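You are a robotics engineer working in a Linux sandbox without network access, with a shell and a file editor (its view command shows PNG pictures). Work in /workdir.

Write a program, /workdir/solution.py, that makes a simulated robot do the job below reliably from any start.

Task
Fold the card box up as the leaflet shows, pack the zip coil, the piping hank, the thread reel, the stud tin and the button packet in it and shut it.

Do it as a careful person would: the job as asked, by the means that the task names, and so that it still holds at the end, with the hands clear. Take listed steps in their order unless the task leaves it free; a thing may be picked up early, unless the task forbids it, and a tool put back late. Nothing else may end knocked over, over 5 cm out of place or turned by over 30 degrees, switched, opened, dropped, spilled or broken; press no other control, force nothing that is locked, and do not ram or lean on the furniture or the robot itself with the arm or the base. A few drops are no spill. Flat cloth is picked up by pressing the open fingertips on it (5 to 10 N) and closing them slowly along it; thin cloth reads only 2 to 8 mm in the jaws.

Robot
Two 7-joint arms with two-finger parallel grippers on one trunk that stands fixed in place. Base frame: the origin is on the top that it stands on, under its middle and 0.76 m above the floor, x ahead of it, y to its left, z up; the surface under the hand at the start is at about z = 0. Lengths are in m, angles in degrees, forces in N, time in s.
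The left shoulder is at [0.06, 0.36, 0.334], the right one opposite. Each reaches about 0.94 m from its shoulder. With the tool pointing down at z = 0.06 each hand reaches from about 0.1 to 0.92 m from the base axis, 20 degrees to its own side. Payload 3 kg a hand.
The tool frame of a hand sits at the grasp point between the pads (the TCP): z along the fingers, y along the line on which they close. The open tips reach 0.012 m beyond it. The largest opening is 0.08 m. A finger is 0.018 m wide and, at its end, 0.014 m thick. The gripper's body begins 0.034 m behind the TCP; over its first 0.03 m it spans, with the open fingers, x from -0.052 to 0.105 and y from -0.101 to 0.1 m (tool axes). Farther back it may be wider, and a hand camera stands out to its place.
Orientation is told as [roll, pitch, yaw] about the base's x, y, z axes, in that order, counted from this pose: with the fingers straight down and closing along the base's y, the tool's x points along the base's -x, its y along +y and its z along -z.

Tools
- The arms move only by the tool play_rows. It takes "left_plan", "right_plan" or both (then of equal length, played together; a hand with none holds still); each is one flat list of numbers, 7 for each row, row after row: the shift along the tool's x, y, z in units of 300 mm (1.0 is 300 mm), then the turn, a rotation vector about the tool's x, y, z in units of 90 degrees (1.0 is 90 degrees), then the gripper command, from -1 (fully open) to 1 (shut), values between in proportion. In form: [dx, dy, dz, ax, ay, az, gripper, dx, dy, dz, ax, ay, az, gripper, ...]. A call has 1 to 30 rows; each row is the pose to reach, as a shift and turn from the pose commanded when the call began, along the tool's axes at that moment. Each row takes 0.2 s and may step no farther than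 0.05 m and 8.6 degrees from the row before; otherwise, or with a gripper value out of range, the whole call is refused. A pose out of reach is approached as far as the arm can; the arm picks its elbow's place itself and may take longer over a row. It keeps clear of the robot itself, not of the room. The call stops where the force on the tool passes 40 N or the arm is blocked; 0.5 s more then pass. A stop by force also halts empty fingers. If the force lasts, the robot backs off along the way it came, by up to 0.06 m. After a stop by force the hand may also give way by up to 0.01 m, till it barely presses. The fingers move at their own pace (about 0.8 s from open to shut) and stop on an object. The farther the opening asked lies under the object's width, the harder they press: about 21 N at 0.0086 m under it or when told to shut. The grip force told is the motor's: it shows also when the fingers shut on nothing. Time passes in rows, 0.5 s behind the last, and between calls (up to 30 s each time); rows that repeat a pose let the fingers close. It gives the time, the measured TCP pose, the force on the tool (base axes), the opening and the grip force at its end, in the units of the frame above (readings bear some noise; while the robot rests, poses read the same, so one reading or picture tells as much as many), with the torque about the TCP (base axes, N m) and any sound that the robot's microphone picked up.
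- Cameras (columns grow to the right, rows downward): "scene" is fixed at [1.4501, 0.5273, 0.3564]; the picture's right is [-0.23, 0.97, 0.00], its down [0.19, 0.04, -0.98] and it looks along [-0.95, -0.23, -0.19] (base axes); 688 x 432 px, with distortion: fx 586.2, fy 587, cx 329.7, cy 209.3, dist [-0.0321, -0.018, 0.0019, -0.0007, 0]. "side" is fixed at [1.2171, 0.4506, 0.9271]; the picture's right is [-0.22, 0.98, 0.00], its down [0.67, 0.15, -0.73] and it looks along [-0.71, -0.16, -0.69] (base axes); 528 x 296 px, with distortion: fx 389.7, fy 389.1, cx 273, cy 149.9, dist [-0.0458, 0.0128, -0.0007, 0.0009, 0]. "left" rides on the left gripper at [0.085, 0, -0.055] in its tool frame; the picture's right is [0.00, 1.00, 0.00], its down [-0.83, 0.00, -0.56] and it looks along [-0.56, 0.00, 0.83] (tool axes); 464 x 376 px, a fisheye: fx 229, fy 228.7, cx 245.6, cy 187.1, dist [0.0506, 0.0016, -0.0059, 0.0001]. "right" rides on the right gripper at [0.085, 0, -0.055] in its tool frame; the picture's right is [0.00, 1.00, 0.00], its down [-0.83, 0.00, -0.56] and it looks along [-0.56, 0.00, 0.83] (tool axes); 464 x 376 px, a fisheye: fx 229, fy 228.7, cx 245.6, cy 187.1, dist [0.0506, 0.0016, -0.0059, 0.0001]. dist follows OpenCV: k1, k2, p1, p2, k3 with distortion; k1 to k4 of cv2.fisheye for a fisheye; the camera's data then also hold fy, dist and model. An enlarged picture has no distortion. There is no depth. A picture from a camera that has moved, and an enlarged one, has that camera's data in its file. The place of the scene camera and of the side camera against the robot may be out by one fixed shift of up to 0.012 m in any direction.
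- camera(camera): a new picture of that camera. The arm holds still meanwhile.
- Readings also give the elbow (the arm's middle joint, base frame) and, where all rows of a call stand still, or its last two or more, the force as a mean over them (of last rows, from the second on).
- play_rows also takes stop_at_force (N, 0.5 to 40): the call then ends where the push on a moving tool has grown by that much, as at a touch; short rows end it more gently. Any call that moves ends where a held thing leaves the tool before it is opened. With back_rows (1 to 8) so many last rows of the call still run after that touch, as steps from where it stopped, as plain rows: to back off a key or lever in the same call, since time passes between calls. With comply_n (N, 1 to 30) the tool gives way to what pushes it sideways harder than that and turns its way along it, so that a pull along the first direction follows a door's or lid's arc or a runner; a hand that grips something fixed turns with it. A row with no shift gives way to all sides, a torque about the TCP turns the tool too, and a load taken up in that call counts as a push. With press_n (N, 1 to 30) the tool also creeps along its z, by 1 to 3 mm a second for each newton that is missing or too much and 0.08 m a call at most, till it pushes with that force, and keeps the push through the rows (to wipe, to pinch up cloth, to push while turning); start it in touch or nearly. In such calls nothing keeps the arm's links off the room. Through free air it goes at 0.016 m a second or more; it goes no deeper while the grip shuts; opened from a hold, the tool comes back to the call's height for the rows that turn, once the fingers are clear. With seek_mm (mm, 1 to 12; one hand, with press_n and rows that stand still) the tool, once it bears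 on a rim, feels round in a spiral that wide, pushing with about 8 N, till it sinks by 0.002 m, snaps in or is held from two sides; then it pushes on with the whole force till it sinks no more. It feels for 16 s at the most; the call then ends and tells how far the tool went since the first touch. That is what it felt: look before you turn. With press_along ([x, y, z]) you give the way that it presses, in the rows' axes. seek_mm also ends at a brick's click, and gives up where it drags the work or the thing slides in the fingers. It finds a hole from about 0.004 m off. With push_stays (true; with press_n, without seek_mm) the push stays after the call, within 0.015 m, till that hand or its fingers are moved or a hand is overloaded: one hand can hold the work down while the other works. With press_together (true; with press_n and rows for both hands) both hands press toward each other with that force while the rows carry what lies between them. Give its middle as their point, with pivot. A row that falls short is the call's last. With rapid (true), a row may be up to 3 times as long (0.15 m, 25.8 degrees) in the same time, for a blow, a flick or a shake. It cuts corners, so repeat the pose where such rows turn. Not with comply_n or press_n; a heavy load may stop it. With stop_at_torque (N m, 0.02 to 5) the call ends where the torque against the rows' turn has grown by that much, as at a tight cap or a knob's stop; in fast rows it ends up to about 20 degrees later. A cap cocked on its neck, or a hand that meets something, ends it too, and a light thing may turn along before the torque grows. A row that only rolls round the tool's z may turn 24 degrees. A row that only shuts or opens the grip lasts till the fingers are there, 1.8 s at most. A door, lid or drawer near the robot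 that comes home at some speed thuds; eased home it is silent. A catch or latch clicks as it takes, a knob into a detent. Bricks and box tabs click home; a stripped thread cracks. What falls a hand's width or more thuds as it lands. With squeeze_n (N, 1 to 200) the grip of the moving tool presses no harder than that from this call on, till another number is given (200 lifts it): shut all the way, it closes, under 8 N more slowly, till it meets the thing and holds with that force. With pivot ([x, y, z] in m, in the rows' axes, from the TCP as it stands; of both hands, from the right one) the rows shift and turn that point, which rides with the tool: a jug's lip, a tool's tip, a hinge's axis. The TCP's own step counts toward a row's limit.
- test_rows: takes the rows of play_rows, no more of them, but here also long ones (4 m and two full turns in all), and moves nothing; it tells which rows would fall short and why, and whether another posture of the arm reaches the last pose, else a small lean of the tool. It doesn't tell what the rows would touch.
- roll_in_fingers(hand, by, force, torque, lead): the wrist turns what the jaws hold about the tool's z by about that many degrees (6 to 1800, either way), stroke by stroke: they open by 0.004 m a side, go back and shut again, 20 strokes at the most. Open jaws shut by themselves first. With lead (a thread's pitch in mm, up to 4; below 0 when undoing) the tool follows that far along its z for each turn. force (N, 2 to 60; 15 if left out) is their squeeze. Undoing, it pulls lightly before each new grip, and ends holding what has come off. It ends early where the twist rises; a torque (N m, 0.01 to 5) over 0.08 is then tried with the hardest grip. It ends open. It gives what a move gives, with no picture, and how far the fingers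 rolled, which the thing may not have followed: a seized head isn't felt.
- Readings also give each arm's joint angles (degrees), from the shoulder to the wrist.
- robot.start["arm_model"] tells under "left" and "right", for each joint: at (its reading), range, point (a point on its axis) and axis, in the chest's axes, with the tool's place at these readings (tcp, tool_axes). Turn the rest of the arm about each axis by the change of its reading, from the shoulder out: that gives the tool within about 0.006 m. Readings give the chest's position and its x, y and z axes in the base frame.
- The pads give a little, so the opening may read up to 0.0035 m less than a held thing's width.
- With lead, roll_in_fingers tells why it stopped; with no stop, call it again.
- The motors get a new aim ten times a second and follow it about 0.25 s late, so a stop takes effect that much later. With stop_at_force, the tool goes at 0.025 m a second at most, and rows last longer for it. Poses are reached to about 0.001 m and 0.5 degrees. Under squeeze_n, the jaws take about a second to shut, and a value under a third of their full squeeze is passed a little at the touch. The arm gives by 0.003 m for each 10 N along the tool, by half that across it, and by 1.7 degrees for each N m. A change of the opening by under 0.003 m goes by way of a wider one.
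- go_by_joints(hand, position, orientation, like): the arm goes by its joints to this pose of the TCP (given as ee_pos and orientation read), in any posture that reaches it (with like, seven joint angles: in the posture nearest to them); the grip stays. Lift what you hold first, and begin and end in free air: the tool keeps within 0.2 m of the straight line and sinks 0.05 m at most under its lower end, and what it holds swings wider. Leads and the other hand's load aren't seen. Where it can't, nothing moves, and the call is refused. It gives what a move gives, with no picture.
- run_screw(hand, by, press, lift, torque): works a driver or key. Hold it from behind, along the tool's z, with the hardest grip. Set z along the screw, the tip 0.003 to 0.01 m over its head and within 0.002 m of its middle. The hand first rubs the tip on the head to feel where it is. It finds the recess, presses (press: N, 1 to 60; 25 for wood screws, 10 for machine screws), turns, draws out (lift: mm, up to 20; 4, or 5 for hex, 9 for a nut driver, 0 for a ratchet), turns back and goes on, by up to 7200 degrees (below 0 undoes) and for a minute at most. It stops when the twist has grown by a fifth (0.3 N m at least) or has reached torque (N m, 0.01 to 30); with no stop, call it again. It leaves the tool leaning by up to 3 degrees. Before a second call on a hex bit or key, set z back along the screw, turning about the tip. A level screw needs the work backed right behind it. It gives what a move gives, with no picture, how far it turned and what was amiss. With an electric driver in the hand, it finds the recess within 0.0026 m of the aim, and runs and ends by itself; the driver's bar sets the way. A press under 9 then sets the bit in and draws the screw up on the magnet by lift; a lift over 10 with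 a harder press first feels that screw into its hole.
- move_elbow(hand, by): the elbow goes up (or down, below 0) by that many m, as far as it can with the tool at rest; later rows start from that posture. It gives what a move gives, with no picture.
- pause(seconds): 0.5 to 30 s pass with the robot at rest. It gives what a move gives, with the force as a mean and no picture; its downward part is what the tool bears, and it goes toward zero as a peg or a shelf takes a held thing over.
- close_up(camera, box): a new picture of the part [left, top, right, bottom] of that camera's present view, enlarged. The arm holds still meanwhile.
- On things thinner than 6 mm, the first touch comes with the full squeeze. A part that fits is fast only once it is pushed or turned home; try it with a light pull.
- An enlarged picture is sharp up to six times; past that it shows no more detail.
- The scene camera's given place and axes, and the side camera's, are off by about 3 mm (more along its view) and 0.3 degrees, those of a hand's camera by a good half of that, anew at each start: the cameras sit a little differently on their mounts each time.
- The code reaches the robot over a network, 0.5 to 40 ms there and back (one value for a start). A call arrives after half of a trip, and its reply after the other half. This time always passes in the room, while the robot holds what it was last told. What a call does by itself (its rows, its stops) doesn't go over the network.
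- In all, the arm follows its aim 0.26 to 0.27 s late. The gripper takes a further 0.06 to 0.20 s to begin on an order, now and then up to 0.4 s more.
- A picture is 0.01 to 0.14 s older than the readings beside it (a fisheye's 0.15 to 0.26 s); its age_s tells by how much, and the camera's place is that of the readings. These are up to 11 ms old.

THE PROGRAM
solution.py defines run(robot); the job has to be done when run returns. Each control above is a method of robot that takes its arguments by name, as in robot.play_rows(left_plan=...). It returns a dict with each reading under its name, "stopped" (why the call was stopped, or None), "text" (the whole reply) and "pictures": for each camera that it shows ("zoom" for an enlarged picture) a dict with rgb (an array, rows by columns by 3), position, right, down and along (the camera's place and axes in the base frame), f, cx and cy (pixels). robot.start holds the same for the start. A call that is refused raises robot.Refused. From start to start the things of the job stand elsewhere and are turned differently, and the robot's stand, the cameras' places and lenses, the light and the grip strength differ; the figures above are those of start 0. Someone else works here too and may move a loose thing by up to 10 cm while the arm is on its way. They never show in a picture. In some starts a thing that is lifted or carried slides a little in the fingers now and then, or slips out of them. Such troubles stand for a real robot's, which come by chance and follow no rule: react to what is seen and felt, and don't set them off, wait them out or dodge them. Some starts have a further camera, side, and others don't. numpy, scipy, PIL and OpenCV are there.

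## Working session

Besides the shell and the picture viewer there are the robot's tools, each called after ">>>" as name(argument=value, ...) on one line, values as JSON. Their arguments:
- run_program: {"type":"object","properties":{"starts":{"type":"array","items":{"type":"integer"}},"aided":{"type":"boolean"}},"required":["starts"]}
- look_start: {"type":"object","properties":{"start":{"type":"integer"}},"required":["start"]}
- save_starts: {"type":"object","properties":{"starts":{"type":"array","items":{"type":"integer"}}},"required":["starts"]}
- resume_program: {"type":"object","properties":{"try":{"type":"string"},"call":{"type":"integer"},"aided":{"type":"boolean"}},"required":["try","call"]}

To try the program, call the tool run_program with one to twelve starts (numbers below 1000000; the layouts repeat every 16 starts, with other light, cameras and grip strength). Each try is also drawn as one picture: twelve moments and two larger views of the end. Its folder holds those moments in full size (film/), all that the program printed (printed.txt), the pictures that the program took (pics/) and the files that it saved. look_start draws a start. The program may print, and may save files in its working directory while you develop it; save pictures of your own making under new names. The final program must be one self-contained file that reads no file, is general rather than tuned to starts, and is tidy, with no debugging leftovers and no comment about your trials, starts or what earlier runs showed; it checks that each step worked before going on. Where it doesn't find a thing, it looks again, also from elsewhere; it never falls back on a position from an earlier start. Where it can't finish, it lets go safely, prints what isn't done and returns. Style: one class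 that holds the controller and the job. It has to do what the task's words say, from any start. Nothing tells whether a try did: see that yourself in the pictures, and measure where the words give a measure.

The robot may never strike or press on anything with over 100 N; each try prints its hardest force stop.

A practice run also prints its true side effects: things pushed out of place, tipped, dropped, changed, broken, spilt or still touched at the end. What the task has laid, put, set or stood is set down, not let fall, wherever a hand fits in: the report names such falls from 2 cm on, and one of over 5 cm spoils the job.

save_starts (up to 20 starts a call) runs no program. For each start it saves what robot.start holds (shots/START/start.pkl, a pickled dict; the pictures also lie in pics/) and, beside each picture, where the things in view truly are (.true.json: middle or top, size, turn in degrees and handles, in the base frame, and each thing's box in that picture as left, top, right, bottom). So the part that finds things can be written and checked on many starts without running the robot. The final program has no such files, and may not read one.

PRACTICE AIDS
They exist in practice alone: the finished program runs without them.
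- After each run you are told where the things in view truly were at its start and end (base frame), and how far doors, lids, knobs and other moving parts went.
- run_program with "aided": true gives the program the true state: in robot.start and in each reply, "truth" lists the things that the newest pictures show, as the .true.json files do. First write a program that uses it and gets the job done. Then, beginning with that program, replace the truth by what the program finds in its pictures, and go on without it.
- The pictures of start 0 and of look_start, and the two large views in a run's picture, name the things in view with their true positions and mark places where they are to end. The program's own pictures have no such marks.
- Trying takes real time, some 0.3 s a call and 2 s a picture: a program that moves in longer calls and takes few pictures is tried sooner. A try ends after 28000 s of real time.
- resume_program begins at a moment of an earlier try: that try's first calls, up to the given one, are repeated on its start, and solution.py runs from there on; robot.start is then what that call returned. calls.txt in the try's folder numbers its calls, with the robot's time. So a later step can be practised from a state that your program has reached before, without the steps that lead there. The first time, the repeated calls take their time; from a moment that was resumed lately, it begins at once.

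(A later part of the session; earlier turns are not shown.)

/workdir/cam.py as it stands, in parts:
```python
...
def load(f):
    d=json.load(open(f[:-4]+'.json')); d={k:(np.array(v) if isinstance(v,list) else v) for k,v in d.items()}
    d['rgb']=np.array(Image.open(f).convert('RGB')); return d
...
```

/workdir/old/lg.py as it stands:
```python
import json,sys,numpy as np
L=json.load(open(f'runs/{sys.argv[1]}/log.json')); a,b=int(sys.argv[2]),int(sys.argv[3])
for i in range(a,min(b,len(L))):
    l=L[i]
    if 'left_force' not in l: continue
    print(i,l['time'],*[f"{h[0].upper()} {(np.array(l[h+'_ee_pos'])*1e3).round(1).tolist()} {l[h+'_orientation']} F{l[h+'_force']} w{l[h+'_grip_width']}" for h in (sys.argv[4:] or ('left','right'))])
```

```bash
cd /workdir; cat lk.py; timeout 60 python3 lk.py 077_start100 3 376 63:left 64:left 65:left 85:left 87:left 88:left; sed -n '/pack the stud/,$p' runs/077_start100/out.txt | head -12 | cut -c1-160; grep -n "def seek" -A32 src/3_sight.py; grep -n "^LOOKS" -B12 -A12 src/3_sight.py
```

```text
import sys,pickle,glob,cv2,numpy as np
def load(f):
    L=pickle.load(open(f,'rb'))
    for p in L['pics'].values(): p['rgb']=cv2.imdecode(np.frombuffer(p['rgb'],np.uint8),1)
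    return L
def tile(ims,cols,h=380):
    ims=[cv2.resize(i,(int(i.shape[1]*h/i.shape[0]),h),interpolation=cv2.INTER_AREA) for i in ims]; w=max(i.shape[1] for i in ims)
    ims=[np.pad(i,((0,2),(0,w-i.shape[1]+2),(0,0))) for i in ims]; ims+=[ims[0]*0]*(-len(ims)%cols)
    return np.vstack([np.hstack(ims[i:i+cols]) for i in range(0,len(ims),cols)])
if __name__=='__main__':
    run=sys.argv[1]
    if len(sys.argv)==2:
        for f in sorted(glob.glob(f'runs/{run}/look*.pkl')):
            L=pickle.load(open(f,'rb')); print(f[-7:-4],L['tag'][:22],','.join(L['pics']),end=' | ')
    else:
        cols=int(sys.argv[2]); h=int(sys.argv[3]); ims=[]
        for a in sys.argv[4:]:
            n,c=a.split(':'); im=load(f'runs/{run}/look{int(n):03d}.pkl')['pics'][c]['rgb'].copy(); cv2.putText(im,a,(5,20),0,.6,(255,255,0),2); ims.append(im)
        cv2.imwrite('w/m.png',tile(ims,cols,h)[...,::-1])
pack the stud tin
  #524 left works, clear 0.011 [-20.  13. 175.]
   L63 stud tin False score 0.23 err -1 
pack the stud tin
  #534 left works, clear 0.013 [19.  0.  0.]
   L65 stud tin False score 0.23 err -1 
pack the stud tin
  #543 left works, clear 0.013 [19.  0.  0.]
   L67 stud tin False score 0.23 err -1 
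pack the stud tin
  #552 left works, clear 0.013 [19.  0.  0.]
   L69 stud tin False score 0.24 err -1 
294:def seek(views, pattern, centre, spread, count=600):
295-    """The place within centre ± spread where a pattern shows best, and how well; a wide range of yaws is tried in sectors."""
296-    score, sectors = functools.partial(likeness, views, pattern), int(spread[2] // 20) + 1
297-    found = [search(score, centre + Z * spread[2] * ((2 * i + 1) / sectors - 1), spread / np.array([1, 1, sectors]), count, 5)
298-             for i in range(sectors)]
299-    return search(score, max(found, key=lambda f: f[1])[0], np.minimum(spread, (0.012, 0.012, 6)), 200)
300-
301-
302-def blank_pattern():
303-    rim, outward = 1000 * EDGE_FRAME[EDGE_CUT][::2, :, 0], EDGE_FRAME[EDGE_CUT][::2, :, 2]
304-    depths = np.resize([4, 12, 30], len(rim))[:, None]
305-    return painted((rim - depths * outward, "card", 1), (rim + depths * outward, "card", -1), distrust=0.1, shade=0)
306-
307-
308-def leaflet_pattern():
309-    """The leaflet's margins, from the middle of its foot; it leans back by 30 degrees, and the table shows in front of it."""
310-    def sheet(across, up):
311-        return grid_points(across, up, 0) @ turn(X, 60).T
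312-
313-    across, up = np.linspace(-200, 200, 15), np.linspace(20, 280, 8)
314-    return painted((sheet(across, (4, 14)), "paper", 0.5), (sheet((-206, -196, 196, 206), up), "paper", 0.3),
315-                   (sheet(across[::2], up), "paper", 0.2), (grid_points(across, (-6, -16, -40), 0), "paper", -0.5),
316-                   (sheet((-230, -216, 216, 230), up[:5]), "paper", -0.3), distrust=0.1, shade=0)
317-
318-
319-BLANK, LEAFLET = blank_pattern(), leaflet_pattern()
320-TABLE_EDGE = painted((grid_points(range(-200, 201, 20), (-3, -8, -16), 0), "table", 1),
321-                     (grid_points(range(-200, 201, 20), (3, 8, 16), 0), "table", -1), distrust=0.05, shade=0)
322-LETTERING, FLANK = np.r_[ring(3, 26, 6), ring(6, 26, 10), ring(9, 26, 14)], np.r_[ring(17, 22), ring(17, 12)]
323-# The things stand with the line on which the jaws close along y.
324-LOOKS = {"thread reel": painted((ring(16, 32), "white", 0.4), (ring(7, 32, 8), "white", 0.3), (ring(22, 32), "white", -0.7),
325-                                (LETTERING + 6 * Z, "letters", -0.4), (FLANK, "red", 0.9)),
326-         "stud tin": painted((ring(17.5, 26), "cream", 0.5), (ring(12, 26), "cream", 0.2), (LETTERING, "letters", 0.7),
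312-
313-    across, up = np.linspace(-200, 200, 15), np.linspace(20, 280, 8)
314-    return painted((sheet(across, (4, 14)), "paper", 0.5), (sheet((-206, -196, 196, 206), up), "paper", 0.3),
315-                   (sheet(across[::2], up), "paper", 0.2), (grid_points(across, (-6, -16, -40), 0), "paper", -0.5),
316-                   (sheet((-230, -216, 216, 230), up[:5]), "paper", -0.3), distrust=0.1, shade=0)
317-
318-
319-BLANK, LEAFLET = blank_pattern(), leaflet_pattern()
320-TABLE_EDGE = painted((grid_points(range(-200, 201, 20), (-3, -8, -16), 0), "table", 1),
321-                     (grid_points(range(-200, 201, 20), (3, 8, 16), 0), "table", -1), distrust=0.05, shade=0)
322-LETTERING, FLANK = np.r_[ring(3, 26, 6), ring(6, 26, 10), ring(9, 26, 14)], np.r_[ring(17, 22), ring(17, 12)]
323-# The things stand with the line on which the jaws close along y.
324:LOOKS = {"thread reel": painted((ring(16, 32), "white", 0.4), (ring(7, 32, 8), "white", 0.3), (ring(22, 32), "white", -0.7),
325-                                (LETTERING + 6 * Z, "letters", -0.4), (FLANK, "red", 0.9)),
326-         "stud tin": painted((ring(17.5, 26), "cream", 0.5), (ring(12, 26), "cream", 0.2), (LETTERING, "letters", 0.7),
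327-                             (ring(17.5, 26), "letters", -0.7), (ring(23, 26), "steel", 0.25), (ring(22, 26), "cream", -0.2),
328-                             (np.r_[ring(28, 26), ring(32, 26)], "cream", -1), (FLANK - 6 * Z, "red", -0.7)),
329-         "zip coil": painted((np.r_[ring(22.5, 30), ring(13, 30)], "blue", 0.8), (ring(6.5, 30, 8), "brown", 0.3), (ring(28, 30), "blue", -0.5)),
330-         "button packet": painted((frame_points(10, 22.5, 28), "white", 0.4), (grid_points((-18, -15, 15, 18), range(-24, 25, 8), 28), "green", 0.6),
331-                                  (frame_points(23, 30.5, 28), "green", -0.3), (frame_points(26, 33, 28), "white", -0.45)),
332-         "piping hank": painted((np.r_[frame_points(25, 22, 28, 3), grid_points(range(-18, 19, 3), (0,), 28)], "cord", 0.7),
333-                                (grid_points((-30.5, 30.5), range(-21, 22, 6), 25), "brown", 0.5),
334-                                (frame_points(37, 29, 27), "brown", -0.2), (frame_points(31, 30, 28), "cord", -0.4))}
335-TRAY_RIM = frame_points(78, 133, 12, 11) / 1000
336-
```

View /workdir/w/m.png

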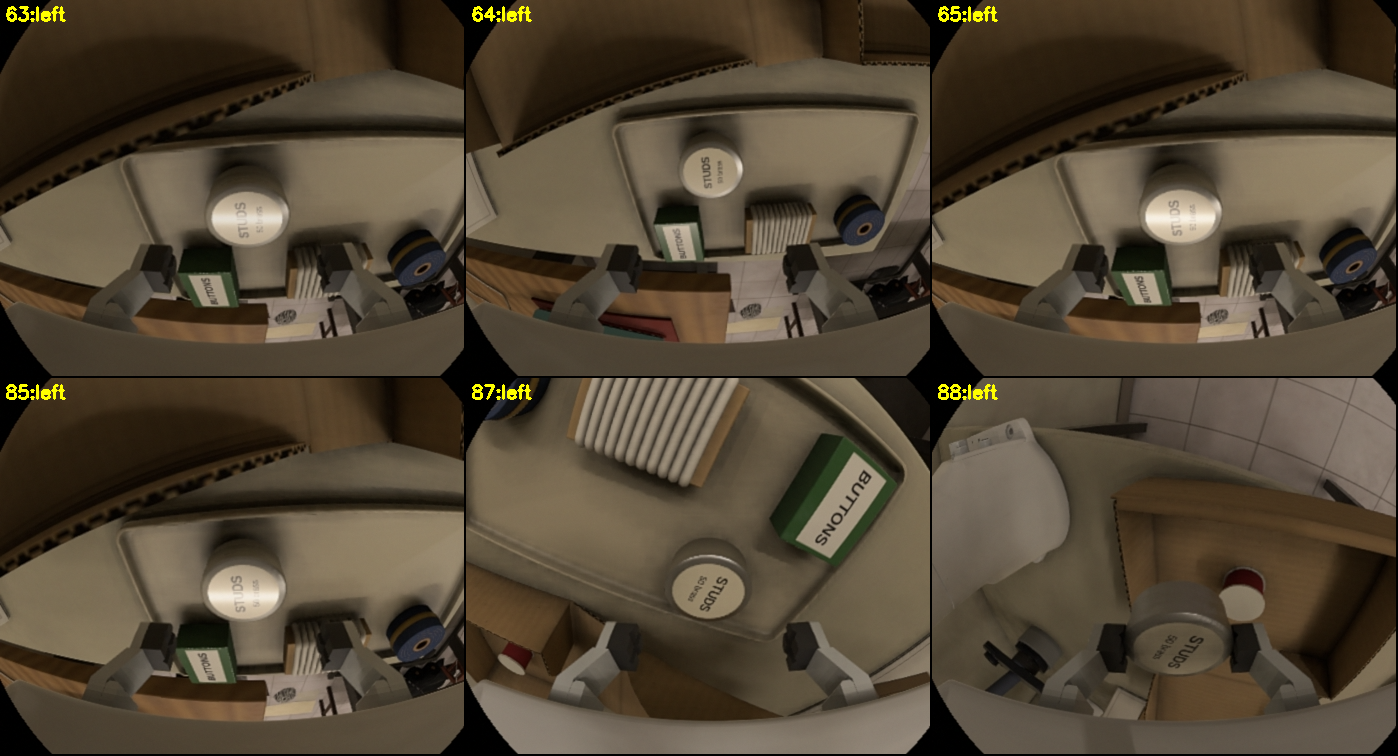

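```bash
cd /workdir; sed -n 1,110p src/3_sight.py; sed -n 225,293p src/3_sight.py
```

```text
# ------------------------------------------------------------------------------------------------------------- sight

CAMERAS = ("scene", "left", "right")
# How far each camera may sit off its given place (m) and axes (rad), as a covariance.
MOUNT_PLAY = np.diag(np.repeat([0.008, 0.005, 0.0012, 0.003, 0.0012, 0.003], 3) ** 2)


def colours(rgb):
    """Lightness, warmth and greenness as logarithms, which exposure and colour cast only shift."""
    red, green, blue = np.moveaxis(np.log(np.asarray(rgb, np.float32) + 4), -1, 0)
    return np.stack([(red + green + blue) / 3, red - blue, 2 * green - red - blue], -1)


def mounted(view, error):
    """The view with its camera shifted and turned a little in its own axes."""
    axes = np.stack([view["right"], view["down"], view["along"]], 1)
    return dict(view, origin=view["position"] + axes @ error[:3], axes=axes @ Rotation.from_rotvec(error[3:]).as_matrix())


def project(view, points):
    x, y, z = np.moveaxis((points - view["origin"]) @ view["axes"], -1, 0)
    radius = np.hypot(x, y) + 1e-9
    angle = np.minimum(np.arctan2(radius, z), 1.45)
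    scale = (angle * np.polyval([*view["dist"][::-1], 1], angle ** 2) if view.get("model") == "fisheye" else np.tan(angle)) / radius
    return np.stack([view["cx"] + view["f"] * scale * x, view["cy"] + view.get("fy", view["f"]) * scale * y], -1) - 0.5


def sample(view, pixels):
    """The three colours, counted from those of the flat card, and the free range at the pixels."""
    count = pixels.size // 2
    grid = np.resize(pixels.astype(np.float32), (count // 512 + 1, 512, 2))
    return cv2.remap(view["maps"], grid, None, cv2.INTER_LINEAR).reshape(-1, 4)[:count].reshape(*pixels.shape[:-1], 4) - view["tint"]


def free_range(view, centres, radii):
    """For each pixel, how far the camera sees before one of the spheres is in the way."""
    rows, columns = np.indices(view["rgb"].shape[:2])
    lit = np.hypot(columns - view["cx"], rows - view["cy"]) < 1.12 * view["f"]
    depth, distance = np.where(lit, 3, 0).astype(np.float32), norm(centres - view["origin"])
    rays, sines = unit(centres - view["origin"]), np.minimum(radii / distance, 1)
    across, around = unit(cross(rays, view["axes"][:, 0] + 0.01)), np.linspace(0, 2 * np.pi, 14, endpoint=False)[:, None, None]
    cones = rays * np.sqrt(1 - sines ** 2)[:, None] + sines[:, None] * (np.cos(around) * across + np.sin(around) * cross(rays, across))
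    outlines, ahead = project(view, view["origin"] + cones).astype(np.int32), cones @ view["axes"][:, 2]
    for i in np.argsort(radii - distance):
        if sines[i] < 0.9 and ahead[:, i].max() > 0.3 and ahead[:, i].min() > -0.7:
            cv2.fillPoly(depth, [outlines[:, i].copy()], float(distance[i] - radii[i]))
    return depth * lit


def cardness(values):
    return np.clip(1.1 + values[..., 1] / 0.22, 0, 1) * np.clip(2 - np.abs(values[..., 2] - 0.3 * values[..., 1]) / 0.25, 0, 1)


def search(score, centre, spread, count=600, rounds=7):
    """The parameters within centre ± spread that score best, and their score; each round samples round the best so far."""
    random, spread = np.random.default_rng(0), np.array(spread, float)
    tried = np.vstack([centre, centre + spread * random.uniform(-1, 1, (count, len(spread)))])
    scores, step = score(tried), spread * 2 / count ** (1 / np.count_nonzero(spread))
    for k in range(rounds):
        best = np.argsort(-scores)[:max(24 >> k, 3)]
        fresh = tried[random.choice(best, 240 >> min(k, 1))] + step * 0.6 ** k * random.normal(0, 0.6, (240 >> min(k, 1), len(spread)))
        tried, scores = np.vstack([tried[best], fresh]), np.r_[scores[best], score(fresh)]
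    return tried[scores.argmax()], scores.max()


def placed(points, places):
    """The points (n, 3) at each of the places (x, y, yaw)."""
    yaw = np.radians(places[:, 2:3])
    c, s = np.cos(yaw), np.sin(yaw)
    x, y, z = points.T
    return np.stack([places[:, :1] + c * x - s * y, places[:, 1:2] + s * x + c * y, z + 0 * c], -1)


# A state of the card is its place followed by the angles of all panels but the floor, so panel i turns by entry i + 2.
ORDER = list(PANELS)


def lineage(name):
    return [] if name is None else [name] + lineage(PANELS[name][0])


def panel_borders():
    """For each panel the lines of its outline, as outward normal and offset."""
    borders = np.zeros((len(ORDER), 6, 3)) - Z
    for i, (*_, outline) in enumerate(PANELS.values()):
        normals = unit(np.roll(outline, -1, 0) - outline) @ [[0, -1], [1, 0]]
        normals *= np.sign(dot(normals, outline - outline.mean(0)))[:, None]
        borders[i, :len(outline)] = np.c_[normals, -dot(normals, outline)]
    return borders


def panel_edges():
    """Points along the cut edges and creases: their panel, whether they are cut, and point, tangent, way out and normal."""
    found = []
    for i, (parent, _, _, outline) in enumerate(PANELS.values()):
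        for a, b, border in zip(outline, np.roll(outline, -1, 0), BORDERS[i]):
            count = max(round(norm(b - a) / 0.01), 1)
            for point in a + (b - a) * (np.arange(count)[:, None] + 0.5) / count:
                beyond = [ORDER[j] for j in np.flatnonzero((BORDERS @ np.r_[point + 0.001 * border[:2], 1] < 0).all(1))]
                if not beyond or parent in beyond:
                    found.append((i, not beyond, np.c_[np.r_[point, CARD / 2], np.r_[unit(b - a), 0], np.r_[border[:2], 0], Z]))
    return [np.array(column) for column in zip(*found)]


BORDERS = panel_borders()
EDGE_PANEL, EDGE_CUT, EDGE_FRAME = panel_edges()
TURNS_WITH = np.array([[other in lineage(name) for other in ORDER] for name in ORDER])
CREASES = np.array([(point, cross(way, Z)) if parent else (0 * Z, Z) for parent, point, way, _ in PANELS.values()])


            state[i] = scan_panel(views, state, name, doubts[i])
    return fit_card(views, state, np.minimum(doubts, 12), mounts, play, (0.003, 0.002, 0.0012, 0.0012))


def overlap(views, points, places):
    """How well the points of a card at each of the places fall on card in the pictures."""
    points, score = placed(points, places), 0
    for view in views:
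        values = sample(view, project(view, points))
        score += np.where(values[..., 3] > norm(points - view["origin"]), cardness(values) - 0.75, 0).mean(1)
    return score


def card_surface(angles):
    """Points on the panels, most of them a little inside their edges."""
    rotations, shifts = card_poses(np.array([[0, 0, 0] + [angles[name] for name in ORDER[1:]]]))
    inside = EDGE_FRAME[::3, :, 0] - EDGE_FRAME[::3, :, 2] * np.resize([0.004, 0.004, 0.014], len(EDGE_FRAME[::3]))[:, None]
    return shifts[0, EDGE_PANEL[::3]] + dot(rotations[0, EDGE_PANEL[::3]], inside[:, None])


# Colours as they differ from the flat card's, and how much they vary.
PAINTS = {"card": (0, 0, 0, 0.4, 0.14, 0.1), "table": (0.1, -0.29, -0.02, 0.4, 0.07, 0.04), "paper": (0.35, -0.39, -0.09, 0.4, 0.08, 0.04),
          "white": (0.56, -0.41, -0.09, 0.18, 0.065, 0.08), "cream": (0.5, -0.33, -0.05, 0.15, 0.075, 0.08),
          "letters": (0.2, -0.335, -0.05, 0.13, 0.075, 0.08),
          "cord": (0.39, -0.41, -0.1, 0.4, 0.07, 0.08), "steel": (-0.05, -0.33, -0.05, 0.35, 0.08, 0.08),
          "red": (-1.1, 0.48, -1, 0.6, 0.35, 0.45), "blue": (-0.45, -0.88, -0.28, 0.5, 0.22, 0.2),
          "green": (-0.6, -0.38, 0.55, 0.8, 0.22, 0.3), "brown": (-0.1, -0.05, -0.03, 0.6, 0.14, 0.12)}
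ROOM_TINT = np.array([0.14, -0.315, -0.045])


def ring(radius, z, count=16):
    around = np.linspace(0, 2 * np.pi, count, endpoint=False)
    return np.c_[radius * np.cos(around), radius * np.sin(around), np.full(count, z)]


def frame_points(x, y, z, step=8):
    """Points round a rectangle of those half sizes."""
    corners = np.c_[rectangle(-x, x, -y, y), [z] * 4]
    return np.vstack([np.linspace(a, b, int(norm(b - a) / step) + 1, endpoint=False) for a, b in zip(corners, np.roll(corners, -1, 0))])


def grid_points(xs, ys, z):
    return np.array([(x, y, z) for x in xs for y in ys], float)


def painted(*parts, distrust=0.6, shade=0.35):
    """A pattern to look for. Each part has points (mm), their paint and a weight, negative where that paint must not be.

    `distrust` is how much such points count against the pattern while they are out of sight. The whole may be lighter or
    darker by up to `shade`, which is judged by the first part.
    """
    points, paints, weights = (np.concatenate(column) for column in zip(*[
        (points / 1000, np.tile(PAINTS[paint], (len(points), 1)), np.full(len(points), weight / len(points))) for points, paint, weight in parts]))
    return points, paints, weights, distrust * (weights < 0), len(parts[0][0]), shade


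def likeness(views, pattern, places):
    """How well the views show a pattern at each of the places: about 1 at best."""
    (points, paints, weights, unseen, first, shade), score = pattern, 0
    points = placed(points, places)
    for view in views:
        values = sample(view, project(view, points))
        shown, misfit = values[..., 3] > norm(points - view["origin"]), values[..., :3] - paints[:, :3]
        misfit[..., 0] -= np.clip((misfit[..., 0] * shown)[:, :first].mean(1, keepdims=True), -shade, shade)
        misfit /= paints[:, 3:]
        score += np.where(shown, np.exp(-dot(misfit, misfit) / 2), unseen) @ weights
    return score / len(views)
```

```bash
cd /workdir; sed -n '/fold the front wall/,/fold the tuck/p' runs/077_start100/out.txt | cut -c1-170 | head -24; cat lg.py; for s in 98 111 101 97; do echo == $s; sed -n '/fold the right side/,/fold the left front/p' runs/077_start$s/out.txt | cut -c1-150; done
```

```text
fold the front wall
  #228 left works, clear 0.018 [ 15.   0. 180.] hold [-0.074 -0.     0.015] [  0.   0. 135.]
   crack 7.1
   L27 #242 t=362 q0.59  FW:2 IW:-1 LS:86 LFE:77 LBE:92 RS:87 RFE:76 RBE:94 [  0.317   0.18  -47.963] moved 6 TRUE WT:6
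   L28 #253 t=380 q0.55  FW:30 WT:29 LS:81 LFE:76 LBE:93 RS:81 RFE:76 RBE:95 [  0.318   0.179 -48.032] moved 1
fold the front wall
  #258 left works, clear 0.018 [  8. -35. 180.] hold [-0.058  0.     0.015] [ 0.  0. 90.]
   L30 #272 t=407 q0.54  FW:23 WT:22 IW:11 LS:81 LFE:76 LBE:92 RS:80 RFE:76 RBE:94 [  0.318   0.182 -48.127] moved 4 TRUE WT:30 IW:1
fold the front wall
   L31 #277 t=410 q0.54   [  0.318   0.181 -48.136] moved 0 TRUE WT:30 IW:1
  #277 left works, clear 0.018 [  8. -35. 180.] hold [-0.058  0.     0.015] [ 0.  0. 90.]
   L32 #292 t=433 q0.57  FW:24 WT:4 IW:30 LS:80 LFE:76 LBE:93 RS:79 RFE:76 RBE:94 [  0.318   0.183 -48.123] moved 2 TRUE WT:32 IW:1
fold the inner wall
  slide [  0.318   0.183 -48.123] -> [  0.345   0.295 -96.   ] room 0.016 cpu=31
   L33 #297 t=445 q0.55   [  0.318   0.184 -48.099] moved 0 TRUE WT:32 IW:1
   L34 #306 t=455 q0.60   [  0.342   0.293 -95.511] moved 5 TRUE WT:31 IW:1
  #306 right works, clear 0.010 [ 0.  0. 90.] hold [-0.115 -0.06   0.018] [  0.  35. 180.]
   L35 #310 t=458 q0.57   [  0.342   0.293 -95.599] moved 0 TRUE WT:31 IW:1
   L36 #318 t=466 q0.55  FW:17 WT:3 IW:30 LS:87 LFE:78 LBE:97 RS:88 RFE:78 RBE:94 [  0.344   0.291 -95.551] moved 3 TRUE WT:27
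   L37 #322 t=468 q0.59   [  0.344   0.291 -95.462] moved 0 TRUE WT:27
   L38 #330 t=476 q0.59  FW:18 WT:3 IW:29 LS:87 LFE:77 LBE:93 RS:88 RFE:78 RBE:94 [  0.341   0.291 -95.688] moved 3 TRUE WT:27
   L39 #335 t=482 q0.59   [  0.341   0.292 -95.906] moved 1 TRUE WT:27
  #335 right works, clear 0.009 [ 0.  0. 90.] hold [-0.115 -0.06   0.018] [  0.  35. 180.]
   top 0.0716 [ 0.1 -0.7  5.1]
import json,sys,numpy as np
d,a,b=sys.argv[1],float(sys.argv[2]),float(sys.argv[3]); yaw=np.radians(float(sys.argv[4])) if len(sys.argv)>4 else 0
c=np.array([float(x) for x in sys.argv[5:7]]+[0]) if len(sys.argv)>6 else np.zeros(3)
F=np.array([[np.cos(yaw),np.sin(yaw),0],[-np.sin(yaw),np.cos(yaw),0],[0,0,1]])
for i,r in enumerate(json.load(open(f'runs/{d}/log.json'))):
    if 'left_ee_pos' in r and a<=r.get('time',-1)<=b: print(i,'%.1f'%r['time'],*[x for h in('left','right') for x in (h[0],(1000*F@(r[h+'_ee_pos']-c)).round(1),(F@r[h+'_force']).round(1),round(r[h+'_grip_width']*1000,1))])
== 98
fold the right side
  slide [0.236 0.301 1.249] -> [  0.27   0.19 -42.  ] room 0.012 cpu=12
  #67 left works, clear 0.017 [ -8.   0. -90.] hold [ 0.    -0.062  0.018] [  0. -20.  90.]
   crack 12.1
   L8 #77 t=123 q0.52  LS:91 LFE:-37 LBE:-33 RS:9 [  0.271   0.189 -41.842] moved 1 TRUE LFE:-32
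STOP #83 stopped in row 8 (left hand): the force on the tool passed its limit at 43 N (the rea
!! right hand out of reach, approached as far as the arm can: row 4 (row 4: the arm would meet the other arm; short by 0.009 m and 0.0 degrees)
!! right hand out of reach, approached as far as the arm can: row 2 (row 2: the arm would meet the other arm; short by 0.028 m and 0.0 degrees)
   L9 #90 t=148 q0.64  LS:91 LFE:-32 LBE:-34 RS:92 RFE:-38 RBE:-40 [  0.272   0.187 -41.793] moved 2
fold the left front ear
== 111
fold the right side
  slide [0.23  0.278 2.753] -> [  0.285   0.16  -72.   ] room 0.011 cpu=10
  #63 left works, clear 0.014 [ -8.   0. -90.] hold [ 0.055 -0.062  0.018] [  0. -20.  90.]
   crack 10.6
   L8 #73 t=116 q0.58  LS:90 LFE:-32 LBE:-34 RS:7 RFE:2 [  0.283   0.162 -71.701] moved 1
STOP #79 stopped in row 6 (left hand): the force on the tool passed its limit at 40 N (the rea
!! right hand out of reach, approached as far as the arm can: row 4 (row 4: the arm would meet the other arm; short by 0.016 m and 0.0 degrees)
!! right hand out of reach, approached as far as the arm can: row 2 (row 2: the arm would meet the other arm; short by 0.026 m and 0.0 degrees)
!! right hand out of reach, approached as far as the arm can: row 2 (row 2: the arm would meet the other arm; short by 0.006 m and 0.0 degrees)
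!! right hand out of reach, approached as far as the arm can: row 1 (row 1: the arm would meet the other arm; short by 0.004 m and 0.0 degrees)
   L9 #87 t=140 q0.64  LS:90 LFE:-32 LBE:-34 RS:88 RFE:-22 RBE:-24 [  0.278   0.16  -72.345] moved 6
fold the left front ear
== 101
fold the right side
  #61 left works, clear 0.007 [ -8.   0. -90.] hold [ 0.055 -0.062  0.018] [  0. -20.  90.]
   crack 0.6
   L8 #72 t=111 q0.61  LS:92 LFE:-41 LBE:-38 RFE:2 RBE:1 [  0.241   0.252 -35.778] moved 1
   crack 11.9
   L9 #79 t=121 q0.58  LS:91 LFE:-43 LBE:-38 RS:9 RBE:1 [  0.241   0.251 -35.944] moved 1
STOP #84 stopped in row 6 (left hand): the force on the tool passed its limit at 40 N (the rea
   L10 #89 t=141 q0.67  LS:92 LFE:-39 LBE:-38 RS:87 RFE:-22 RBE:-25 [  0.238   0.247 -36.361] moved 6
fold the left front ear
== 97
fold the right side
  #63 left works, clear 0.018 [-15.   0. -90.] hold [ 0.055 -0.062  0.018] [  0. -20.  90.]
STOP #67 stopped in row 3 (right hand): the force on the tool passed its limit at 40 N (the re
   L8 #72 t=109 q0.58  LS:93 LFE:-39 LBE:-35 RS:-2 RFE:1 [ 0.274  0.342 -5.548] moved 2
fold the right side
  #77 left works, clear 0.018 [-15.   0. -90.] hold [ 0.055 -0.062  0.018] [  0. -20.  90.]
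   crack 9.0
   L10 #89 t=130 q0.49  LS:91 LFE:-40 LBE:-37 RS:11 RBE:2 [ 0.275  0.343 -5.751] moved 2
STOP #95 stopped in row 4 (left hand): the force on the tool passed its limit at 41 N (the rea
   L11 #100 t=151 q0.63  LS:93 LFE:-39 LBE:-37 RS:86 RFE:-14 RBE:-16 [ 0.277  0.339 -6.477] moved 6
fold the left front ear
```

```bash
cd /workdir; cat > st.py <<'E'
import json,sys,numpy as np
np.set_printoptions(suppress=True,linewidth=200)
for a in sys.argv[2:]:
    s,n=a.split(':'); n=int(n); L=json.load(open(f'runs/{sys.argv[1]}_start{s}/log.json')); print('==',a)
    for i in range(n-2,n+3):
        l=L[i]; print(i,l['call'][:5],l['time'],*[f"{h[0]} {(np.array(l[h+'_ee_pos'])*1000).round(1)} {np.round(l[h+'_orientation'])} F{np.round(l[h+'_force'])}" for h in('left','right')])
E
python3 st.py 077 98:83 111:79 101:84 97:67 97:95 109:25 109:61 104:24 104:260 98:255 98:164
```

```text
== 98:83
81 play_ 133.4 l [320.6 258.5  50.6] [  -8.    0. -132.] F[2. 3. 1.] r [228.9 143.1  17.2] [  0. -20.  48.] F[-1. -5. 26.]
82 play_ 139.9 l [310.8 247.3  30.4] [  -8.   -0. -132.] F[-4.  1. 16.] r [228.9 143.2  17.2] [  0. -20.  48.] F[-2. -5. 26.]
83 play_ 142.2 l [311.3 246.5  30.4] [  -7.   -0. -132.] F[ 0. -2. 14.] r [228.9 142.9  17.6] [  0. -20.  48.] F[ 1. -0.  5.]
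84 play_ 143.7 l [310.  248.9 112.7] [  -7.   -0. -132.] F[-0.  0. -1.] r [228.7 143.   17.5] [  0. -20.  48.] F[-1. -0.  3.]
85 play_ 145.1 l [310.1 248.8 112.9] [  -7.   -0. -132.] F[-0.  0.  0.] r [228.1 142.6 106. ] [  0. -20.  48.] F[0. 0. 1.]
== 111:79
77 play_ 126.7 l [377.7 146.2  50. ] [  -8.    0. -162.] F[3. 2. 2.] r [240.3  90.   17.4] [  0. -20.  18.] F[-3. -6. 27.]
78 play_ 133.2 l [365.4 142.2  34.6] [  -7.    0. -162.] F[ 0.  7. 25.] r [240.3  90.2  17.4] [  0. -20.  18.] F[-3. -6. 26.]
79 play_ 134.9 l [365.5 141.1  36.4] [  -7.    0. -162.] F[ 1. -1.  5.] r [239.8  89.9  17.7] [  0. -20.  18.] F[-1. -0.  1.]
80 play_ 136.0 l [365.1 139.6 112.2] [  -7.    0. -162.] F[-1. -0. -0.] r [239.9  90.1  17.4] [  0. -20.  18.] F[1. 0. 1.]
81 play_ 137.4 l [365.2 139.3 112.4] [  -7.    0. -162.] F[ 0.  0. -0.] r [241.1  89.9  99.6] [  0. -20.  18.] F[-0.  0.  0.]
== 101:84
82 play_ 130.3 l [326.7 294.3  49.8] [  -8.    0. -126.] F[ 2.  4. -0.] r [248.9 168.7  17.2] [  0. -20.  54.] F[-1. -5. 26.]
83 play_ 136.8 l [319.4 283.   34.6] [  -7.    0. -126.] F[-4.  7. 26.] r [248.9 168.7  17.2] [  0. -20.  54.] F[-1. -7. 25.]
84 play_ 138.4 l [320.1 282.4  36.7] [  -7.    0. -126.] F[0. 1. 8.] r [249.  168.6  17.6] [  0. -20.  54.] F[0. 0. 1.]
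85 play_ 139.7 l [323.7 283.4 109.9] [  -7.    0. -126.] F[-0.  0.  0.] r [249.  168.6  17.6] [  0. -20.  54.] F[ 0. -1.  3.]
86 play_ 141.0 l [323.7 283.  110. ] [  -7.    0. -126.] F[ 1.  1. -1.] r [248.4 166.7 114.9] [  0. -20.  54.] F[ 1.  0. -0.]
== 97:67
65 play_ 104.0 l [331.7 504.3 114.9] [-15.  -0. -96.] F[-0. -0.  0.] r [321.3 273.8  17.2] [ -0. -20.  84.] F[-1. -5. 11.]
66 play_ 105.5 l [331.7 504.3 115. ] [-15.  -0. -96.] F[-0.  0.  1.] r [321.4 274.   17.1] [ -0. -20.  84.] F[-3. -8. 22.]
67 play_ 106.9 l [331.8 504.3 114.9] [-15.  -0. -96.] F[ 0.  0. -0.] r [321.7 274.8  17.6] [ -0. -20.  84.] F[-3. -1.  7.]
68 play_ 107.8 l [330.8 504.7 146.1] [-15.   0. -96.] F[ 0. -1.  1.] r [322.1 274.5  17.5] [ -0. -20.  84.] F[-0.  0.  1.]
69 play_ 109.2 l [331. 505. 146.] [-15.  -0. -96.] F[-1. -0.  1.] r [322.1 275.8 112.8] [ -0. -20.  84.] F[1. 1. 0.]
== 97:95
93 play_ 141.0 l [327.4 421.6  51.6] [-15.   0. -96.] F[ 0.  4. -1.] r [323.4 275.2  17.2] [ -0. -20.  84.] F[-3. -5. 27.]
94 play_ 147.5 l [326.9 409.7  37.4] [-14.   0. -96.] F[-8.  8. 29.] r [323.5 275.3  17.2] [ -0. -20.  84.] F[-2. -5. 26.]
95 play_ 148.7 l [327.4 409.7  38.8] [-14.   0. -96.] F[-2.  1. 10.] r [323.5 274.8  17.6] [ -0. -20.  84.] F[-1. -0.  2.]
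96 play_ 149.8 l [330.1 408.7 112.8] [-14.   0. -96.] F[ 0. -1. -0.] r [323.6 275.4  17.6] [ -0. -20.  84.] F[0. 0. 3.]
97 play_ 151.2 l [330.2 408.8 112.8] [-14.   0. -96.] F[ 0. -0.  0.] r [322.2 275.4 116.8] [ -0. -20.  84.] F[-0. -0.  0.]
== 109:25
23 play_ 35.0 l [383.  240.6  15.8] [ 0. 33.  3.] F[-2.  0.  6.] r [ 417.8 -153.6  530.8] [ 0.  0. 30.] F[-0.  0. -1.]
24 play_ 37.2 l [383.6 240.3  15.9] [ 0. 33.  3.] F[-0.  2.  8.] r [ 417.8 -153.6  530.8] [ 0.  0. 30.] F[-0. -0.  0.]
25 play_ 39.0 l [378.9 230.3  18.6] [ -1.  33. -16.] F[0. 0. 1.] r [ 417.8 -153.7  530.8] [ 0.  0. 30.] F[ 0. -0.  0.]
26 play_ 40.3 l [378.9 230.3  18.6] [ -1.  33. -16.] F[-0. -0.  0.] r [ 417.9 -153.5  530.7] [ 0.  0. 30.] F[-0. -0.  0.]
27 play_ 41.7 l [379.3 231.2 114.7] [ -1.  33. -16.] F[-0.  1.  1.] r [ 417.9 -153.5  530.7] [ 0.  0. 30.] F[-1. -0.  1.]
== 109:61Traceback (most recent call last):
  File "/workdir/st.py", line 6, in <module>
    l=L[i]; print(i,l['call'][:5],l['time'],*[f"{h[0]} {(np.array(l[h+'_ee_pos'])*1000).round(1)} {np.round(l[h+'_orientation'])} F{np.round(l[h+'_force'])}" for h in('left','right')])
                                  ~^^^^^^^^
KeyError: 'time'
```

```bash
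cd /workdir; sed -i "s/l\['time'\]/l.get('time')/; s/        l=L\[i\]; print/        l=L[i]\n        if 'left_force' in l: print/" st.py; python3 st.py 077 109:61 104:24 104:260 98:255 98:164 100:24 100:38 100:54 105:26; for s in 109 104 100 105; do echo == $s; sed -n '/fold the left side/,/fold the right side/p' runs/077_start$s/out.txt | cut -c1-150; done
```

```text
== 109:61
60 play_ 79.2 l [328.2 342.2  17.7] [-0. 35. 66.] F[-1.  1. 29.] r [234.3 128.4  13.2] [ 0. -0. 66.] F[-1. -1.  0.]
61 play_ 81.4 l [328.5 342.4  18.2] [ 0. 35. 66.] F[ 0. -1.  3.] r [235.8 132.1  12.4] [ 0. -0. 66.] F[ 0.  0. -0.]
62 play_ 82.7 l [328.3 342.4  18.2] [-0. 35. 66.] F[-0.  0.  3.] r [235.2 133.1 115. ] [ 0. -0. 66.] F[-0.  0. -0.]
63 play_ 84.1 l [326.9 343.5 114. ] [-0. 35. 66.] F[ 0. -0.  1.] r [235.3 133.3 114.9] [ 0. -0. 66.] F[ 0.  0. -1.]
== 104:24
22 play_ 33.0 l [292.3 293.6  18. ] [ 0. 35. 16.] F[-3. -1. 13.] r [176.7  88.9 114.6] [ 0. -0. 60.] F[-0. -0.  0.]
23 play_ 34.5 l [292.4 293.6  17.8] [ 0. 35. 16.] F[-6.  2. 25.] r [176.7  88.8 114.7] [ 0. -0. 60.] F[-0. -0. -0.]
24 play_ 36.7 l [293.  293.8  18.4] [ 0. 35. 16.] F[1. 2. 8.] r [177.9  90.8  12.3] [ 0.  0. 60.] F[ 0. -0.  1.]
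25 play_ 38.2 l [292.5 293.7  18.4] [ 0. 35. 16.] F[0. 1. 0.] r [178.   91.3 116.1] [ 0.  0. 60.] F[0. 0. 0.]
26 play_ 39.6 l [292.2 294.3 115. ] [ 0. 35. 16.] F[ 0.  0. -0.] r [178.1  91.5 116.1] [ 0.  0. 60.] F[ 0.  1. -1.]
== 104:260
258 play_ 409.5 l [321.4 387.3  17.2] [  0.  20. -12.] F[-4.  2. 23.] r [286.2 109.9  12.3] [ 0.  0. 78.] F[ -2. -12.   4.]
259 play_ 412.4 l [322.  387.8  17.4] [  0.  20. -12.] F[-3.  6. 22.] r [291.  131.8  65.2] [ 0.  0. 78.] F[-0. -6.  3.]
260 play_ 413.5 l [322.2 387.5  17.7] [  0.  20. -12.] F[-2. -1. 15.] r [288.6 125.8  64.6] [ 0. -0. 78.] F[ 1. -1.  0.]
261 play_ 414.6 l [322.1 387.6  17.8] [  0.  20. -12.] F[-0.  1.  1.] r [289.2 126.5 115.5] [ 0. -0. 78.] F[ 0. -0.  0.]
262 play_ 416.0 l [321.6 388.8 116.6] [  0.  20. -12.] F[-0. -0.  0.] r [289.1 126.5 115.4] [ 0. -0. 78.] F[ 0.  0. -0.]
== 98:255
253 play_ 399.6 l [354.7 381.5  16.9] [   0.  -20. -135.] F[-5. -0. 27.] r [376.9 104.8  12.4] [ 0.  0. 90.] F[ -1. -12.   3.]
254 play_ 402.5 l [354.8 382.7  17.2] [   0.  -20. -135.] F[-4.  4. 26.] r [376.4 126.3  65. ] [ 0.  0. 90.] F[ 1. -6.  2.]
255 play_ 403.6 l [355.3 382.7  17.6] [  -0.  -20. -135.] F[ 0. -1.  0.] r [374.6 121.   64. ] [ 0.  0. 90.] F[-1. -1. -0.]
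256 play_ 404.7 l [355.1 382.8  17.4] [   0.  -20. -135.] F[0. 1. 3.] r [374.5 121.1 115.8] [ 0.  0. 90.] F[ 1.  0. -0.]
257 play_ 406.1 l [354.2 383.  113.7] [  -0.  -19. -135.] F[0. 0. 0.] r [374.4 121.1 115.3] [ 0.  0. 90.] F[-1.  0.  0.]
== 98:164
162 play_ 264.6 l [440.8 279.3 115.3] [ -4.  17. -52.] F[ 1. -0.  0.] r [251.8 162.3  17.3] [ -0. -20.  96.] F[-2. -3. 15.]
163 play_ 266.0 l [442.6 278.1  42.9] [ -4.  17. -50.] F[ 0. -1. -0.] r [251.8 162.3  17.3] [ -0. -20.  96.] F[-3. -3. 15.]
164 play_ 267.2 l [442.7 278.3  42.9] [ -4.  17. -50.] F[1. 1. 0.] r [251.4 161.9  17.6] [ -0. -20.  96.] F[-2. -1.  2.]
165 play_ 269.1 l [442.7 278.2  42.8] [ -4.  17. -51.] F[-0.  1.  0.] r [252.  161.9  17.6] [ -0. -20.  96.] F[-0. -0.  1.]
166 play_ 270.3 l [442.4 277.5 113.9] [ -4.  17. -51.] F[-0.  0.  0.] r [252.1 162.   17.6] [ -0. -20.  96.] F[ 1.  0. -0.]
== 100:24
22 play_ 31.8 l [577.7 270.4 220.3] [  0.   0. -90.] F[-0. -0.  0.] r [355.4 209.9  17. ] [  -0.   33. -158.] F[ 1. -2.  5.]
23 play_ 33.9 l [577.7 270.3 220.3] [  0.   0. -90.] F[-0. -0.  1.] r [354.1 209.8  16.6] [  -0.   33. -158.] F[-1.  2.  4.]
24 play_ 36.0 l [577.7 270.3 220.3] [  0.   0. -90.] F[-0. -1.  0.] r [345.4 190.7  18.3] [  -0.   33. -180.] F[-1. -1.  2.]
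25 play_ 37.2 l [577.8 270.4 220.3] [  0.   0. -90.] F[ 0.  1. -0.] r [346.3 190.7  18.3] [  -0.   33. -180.] F[ 0.  0. -1.]
26 play_ 38.5 l [577.7 270.3 220.3] [  0.   0. -90.] F[-1.  1. -0.] r [348.4 192.8 115.2] [  -0.   33. -180.] F[ 0.  0. -0.]
== 100:38
36 play_ 45.2 l [577.7 270.4 220.4] [  0.   0. -90.] F[ 0. -0.  0.] r [344.4 192.9  17. ] [   0.   33. -175.] F[-0. -2.  7.]
37 play_ 47.4 l [577.7 270.4 220.3] [  0.   0. -90.] F[-0.  0.  0.] r [343.8 193.3  16.8] [   0.   33. -176.] F[-1. -2.  6.]
38 play_ 49.2 l [577.7 270.3 220.3] [  0.   0. -90.] F[-1.  0.  0.] r [344.  165.3  18. ] [  0.  33. 163.] F[ 0. -1.  2.]
39 play_ 50.5 l [577.7 270.4 220.3] [  0.   0. -90.] F[-1. -0. -0.] r [343.9 165.7  18.1] [  0.  33. 163.] F[-1.  0.  0.]
40 play_ 51.9 l [577.7 270.3 220.3] [  0.   0. -90.] F[ 0.  0. -1.] r [343.9 165.1 114.9] [  0.  33. 163.] F[ 0. -0.  0.]
== 100:54
52 play_ 62.3 l [529.9 359.8 536.5] [ 0.  0. -0.] F[-0.  0. -0.] r [340.1 171.6  15.4] [  0.  42. 170.] F[-2. -2.  7.]
53 play_ 64.6 l [529.9 359.8 536.5] [ 0.  0. -0.] F[ 1. -0.  0.] r [339.6 171.5  15.3] [  0.  42. 170.] F[-0. -1.  4.]
54 play_ 66.5 l [529.9 359.9 536.5] [ 0.  0. -0.] F[-0. -0.  1.] r [327.9 136.8  18. ] [ -0.  42. 137.] F[-0. -1.  2.]
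55 play_ 67.8 l [529.9 359.8 536.5] [ 0.  0. -0.] F[-1. -1.  0.] r [328.5 137.3  18. ] [ -0.  42. 137.] F[ 0. -0.  0.]
56 play_ 69.2 l [529.9 359.8 536.4] [ 0.  0. -0.] F[ 0. -0. -1.] r [330.1 136.  114.7] [ -0.  42. 137.] F[ 0. -0.  0.]
== 105:26
24 play_ 40.6 l [601.8 304.7 220. ] [ -0.  -0. -30.] F[ 0.  0. -0.] r [309.6 189.3  16.2] [  0. -33. 179.] F[ 0. -1.  7.]
25 play_ 43.0 l [601.8 304.6 220. ] [ -0.  -0. -30.] F[-1. -0.  0.] r [310.4 189.3  15.9] [  0. -33. 179.] F[0. 1. 6.]
26 play_ 44.7 l [601.8 304.3 220. ] [ -0.  -0. -30.] F[ 1. -0. -1.] r [317.7 157.2  18.2] [  0. -33. 155.] F[-0.  1.  1.]
27 play_ 46.1 l [601.8 304.8 219.9] [ -0.  -0. -30.] F[-0. -0. -1.] r [317.9 157.2  18.1] [  0. -33. 155.] F[ 1.  2. -0.]
28 play_ 47.4 l [601.8 304.7 219.9] [ -0.  -0. -30.] F[0. 1. 0.] r [319.1 156.2 114.9] [  0. -33. 155.] F[ 0. -0.  0.]
== 109
fold the left side
  slide [0.301 0.236 2.653] -> [  0.3     0.265 -30.   ] room 0.011 cpu=11
STOP #25 stopped in row 7 (left hand): the force on the tool passed its limit at 40 N (the rea
   L3 #30 t=42 q0.62   [  0.301   0.247 -13.245] moved 11
  slide [  0.301   0.247 -13.245] -> [  0.3    0.28 -24.  ] room 0.011 cpu=13
  #49 right works, clear 0.012 [ 0.  0. 90.] hold [0.    0.066 0.018] [ 0. 35. 90.]
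   crack -0.3
   L7 #59 t=78 q0.63  LS:3 [  0.301   0.281 -23.726] moved 2
STOP #61 stopped in row 7 (right hand): the force on the tool passed its limit at 40 N (the re
   L8 #66 t=84 q0.65  LS:3 [  0.301   0.281 -23.532] moved 1
fold the left side
  #71 right works, clear 0.012 [ 0.  0. 90.] hold [0.    0.066 0.018] [ 0. 35. 90.]
   L10 #86 t=118 q0.60  LS:90 LFE:-33 LBE:-36 [  0.302   0.283 -23.966] moved 3
fold the right side
== 104
fold the left side
  #21 right works, clear 0.017 [ 0.  0. 90.] hold [-0.     0.066  0.018] [ 0. 35. 45.]
STOP #24 stopped in row 7 (right hand): the force on the tool passed its limit at 40 N (the re
   L3 #29 t=40 q0.67   [  0.259   0.236 -29.566] moved 1
fold the left side
  #34 right works, clear 0.017 [ 0.  0. 90.] hold [-0.     0.066  0.018] [ 0. 35. 45.]
   crack 1.1
   L5 #43 t=57 q0.59  LS:5 [  0.262   0.237 -29.885] moved 3
   L6 #55 t=83 q0.61  LS:90 LFE:-38 LBE:-37 [  0.262   0.236 -29.895] moved 1
fold the right side
== 100
fold the left side
  slide [ 0.279  0.178 22.417] -> [  0.285   0.19  -54.   ] room 0.002 cpu=11
STOP #24 stopped in row 8 (right hand): the held thing left the tool; the commanded pose is no
   L3 #29 t=38 q0.53   [0.263 0.186 4.419] moved 13
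  slide [0.263 0.186 4.419] -> [  0.285   0.19  -54.   ] room 0.011 cpu=12
STOP #38 stopped in row 7 (right hand): the held thing left the tool; the commanded pose is no
   L5 #43 t=52 q0.61   [ 0.263  0.184 -9.929] moved 19
  slide [ 0.263  0.184 -9.929] -> [  0.285   0.19  -54.   ] room 0.012 cpu=14
STOP #54 stopped in row 7 (right hand): the held thing left the tool; the commanded pose is no
   L7 #59 t=69 q0.65   [  0.264   0.188 -35.478] moved 21
  #64 right works, clear 0.018 [ 0.  0. 90.] hold [-0.     0.066  0.018] [ 0. 35. 45.]
   crack 13.4
   L9 #74 t=90 q0.63  LS:6 [  0.266   0.189 -35.769] moved 2
   L10 #86 t=116 q0.64  LS:92 LFE:-38 LBE:-38 [  0.265   0.19  -35.757] moved 1
fold the right side
== 105
fold the left side
  slide [ 0.229  0.189 -0.608] -> [  0.255   0.19  -42.   ] room 0.012 cpu=12
STOP #26 stopped in row 7 (right hand): the held thing left the tool; the commanded pose is no
   L3 #31 t=47 q0.61   [  0.241   0.185 -19.191] moved 19
  #36 right works, clear 0.017 [ 0.  0. 90.] hold [-0.     0.066  0.018] [ 0. 35. 45.]
   crack -0.3
   L5 #45 t=70 q0.65   [  0.241   0.186 -19.277] moved 1
   crack 16.2
   L6 #52 t=80 q0.63  LS:7 [  0.242   0.187 -19.345] moved 1
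   L7 #63 t=105 q0.65  LS:92 LFE:-39 LBE:-38 [  0.242   0.187 -19.283] moved 0
fold the right side
```

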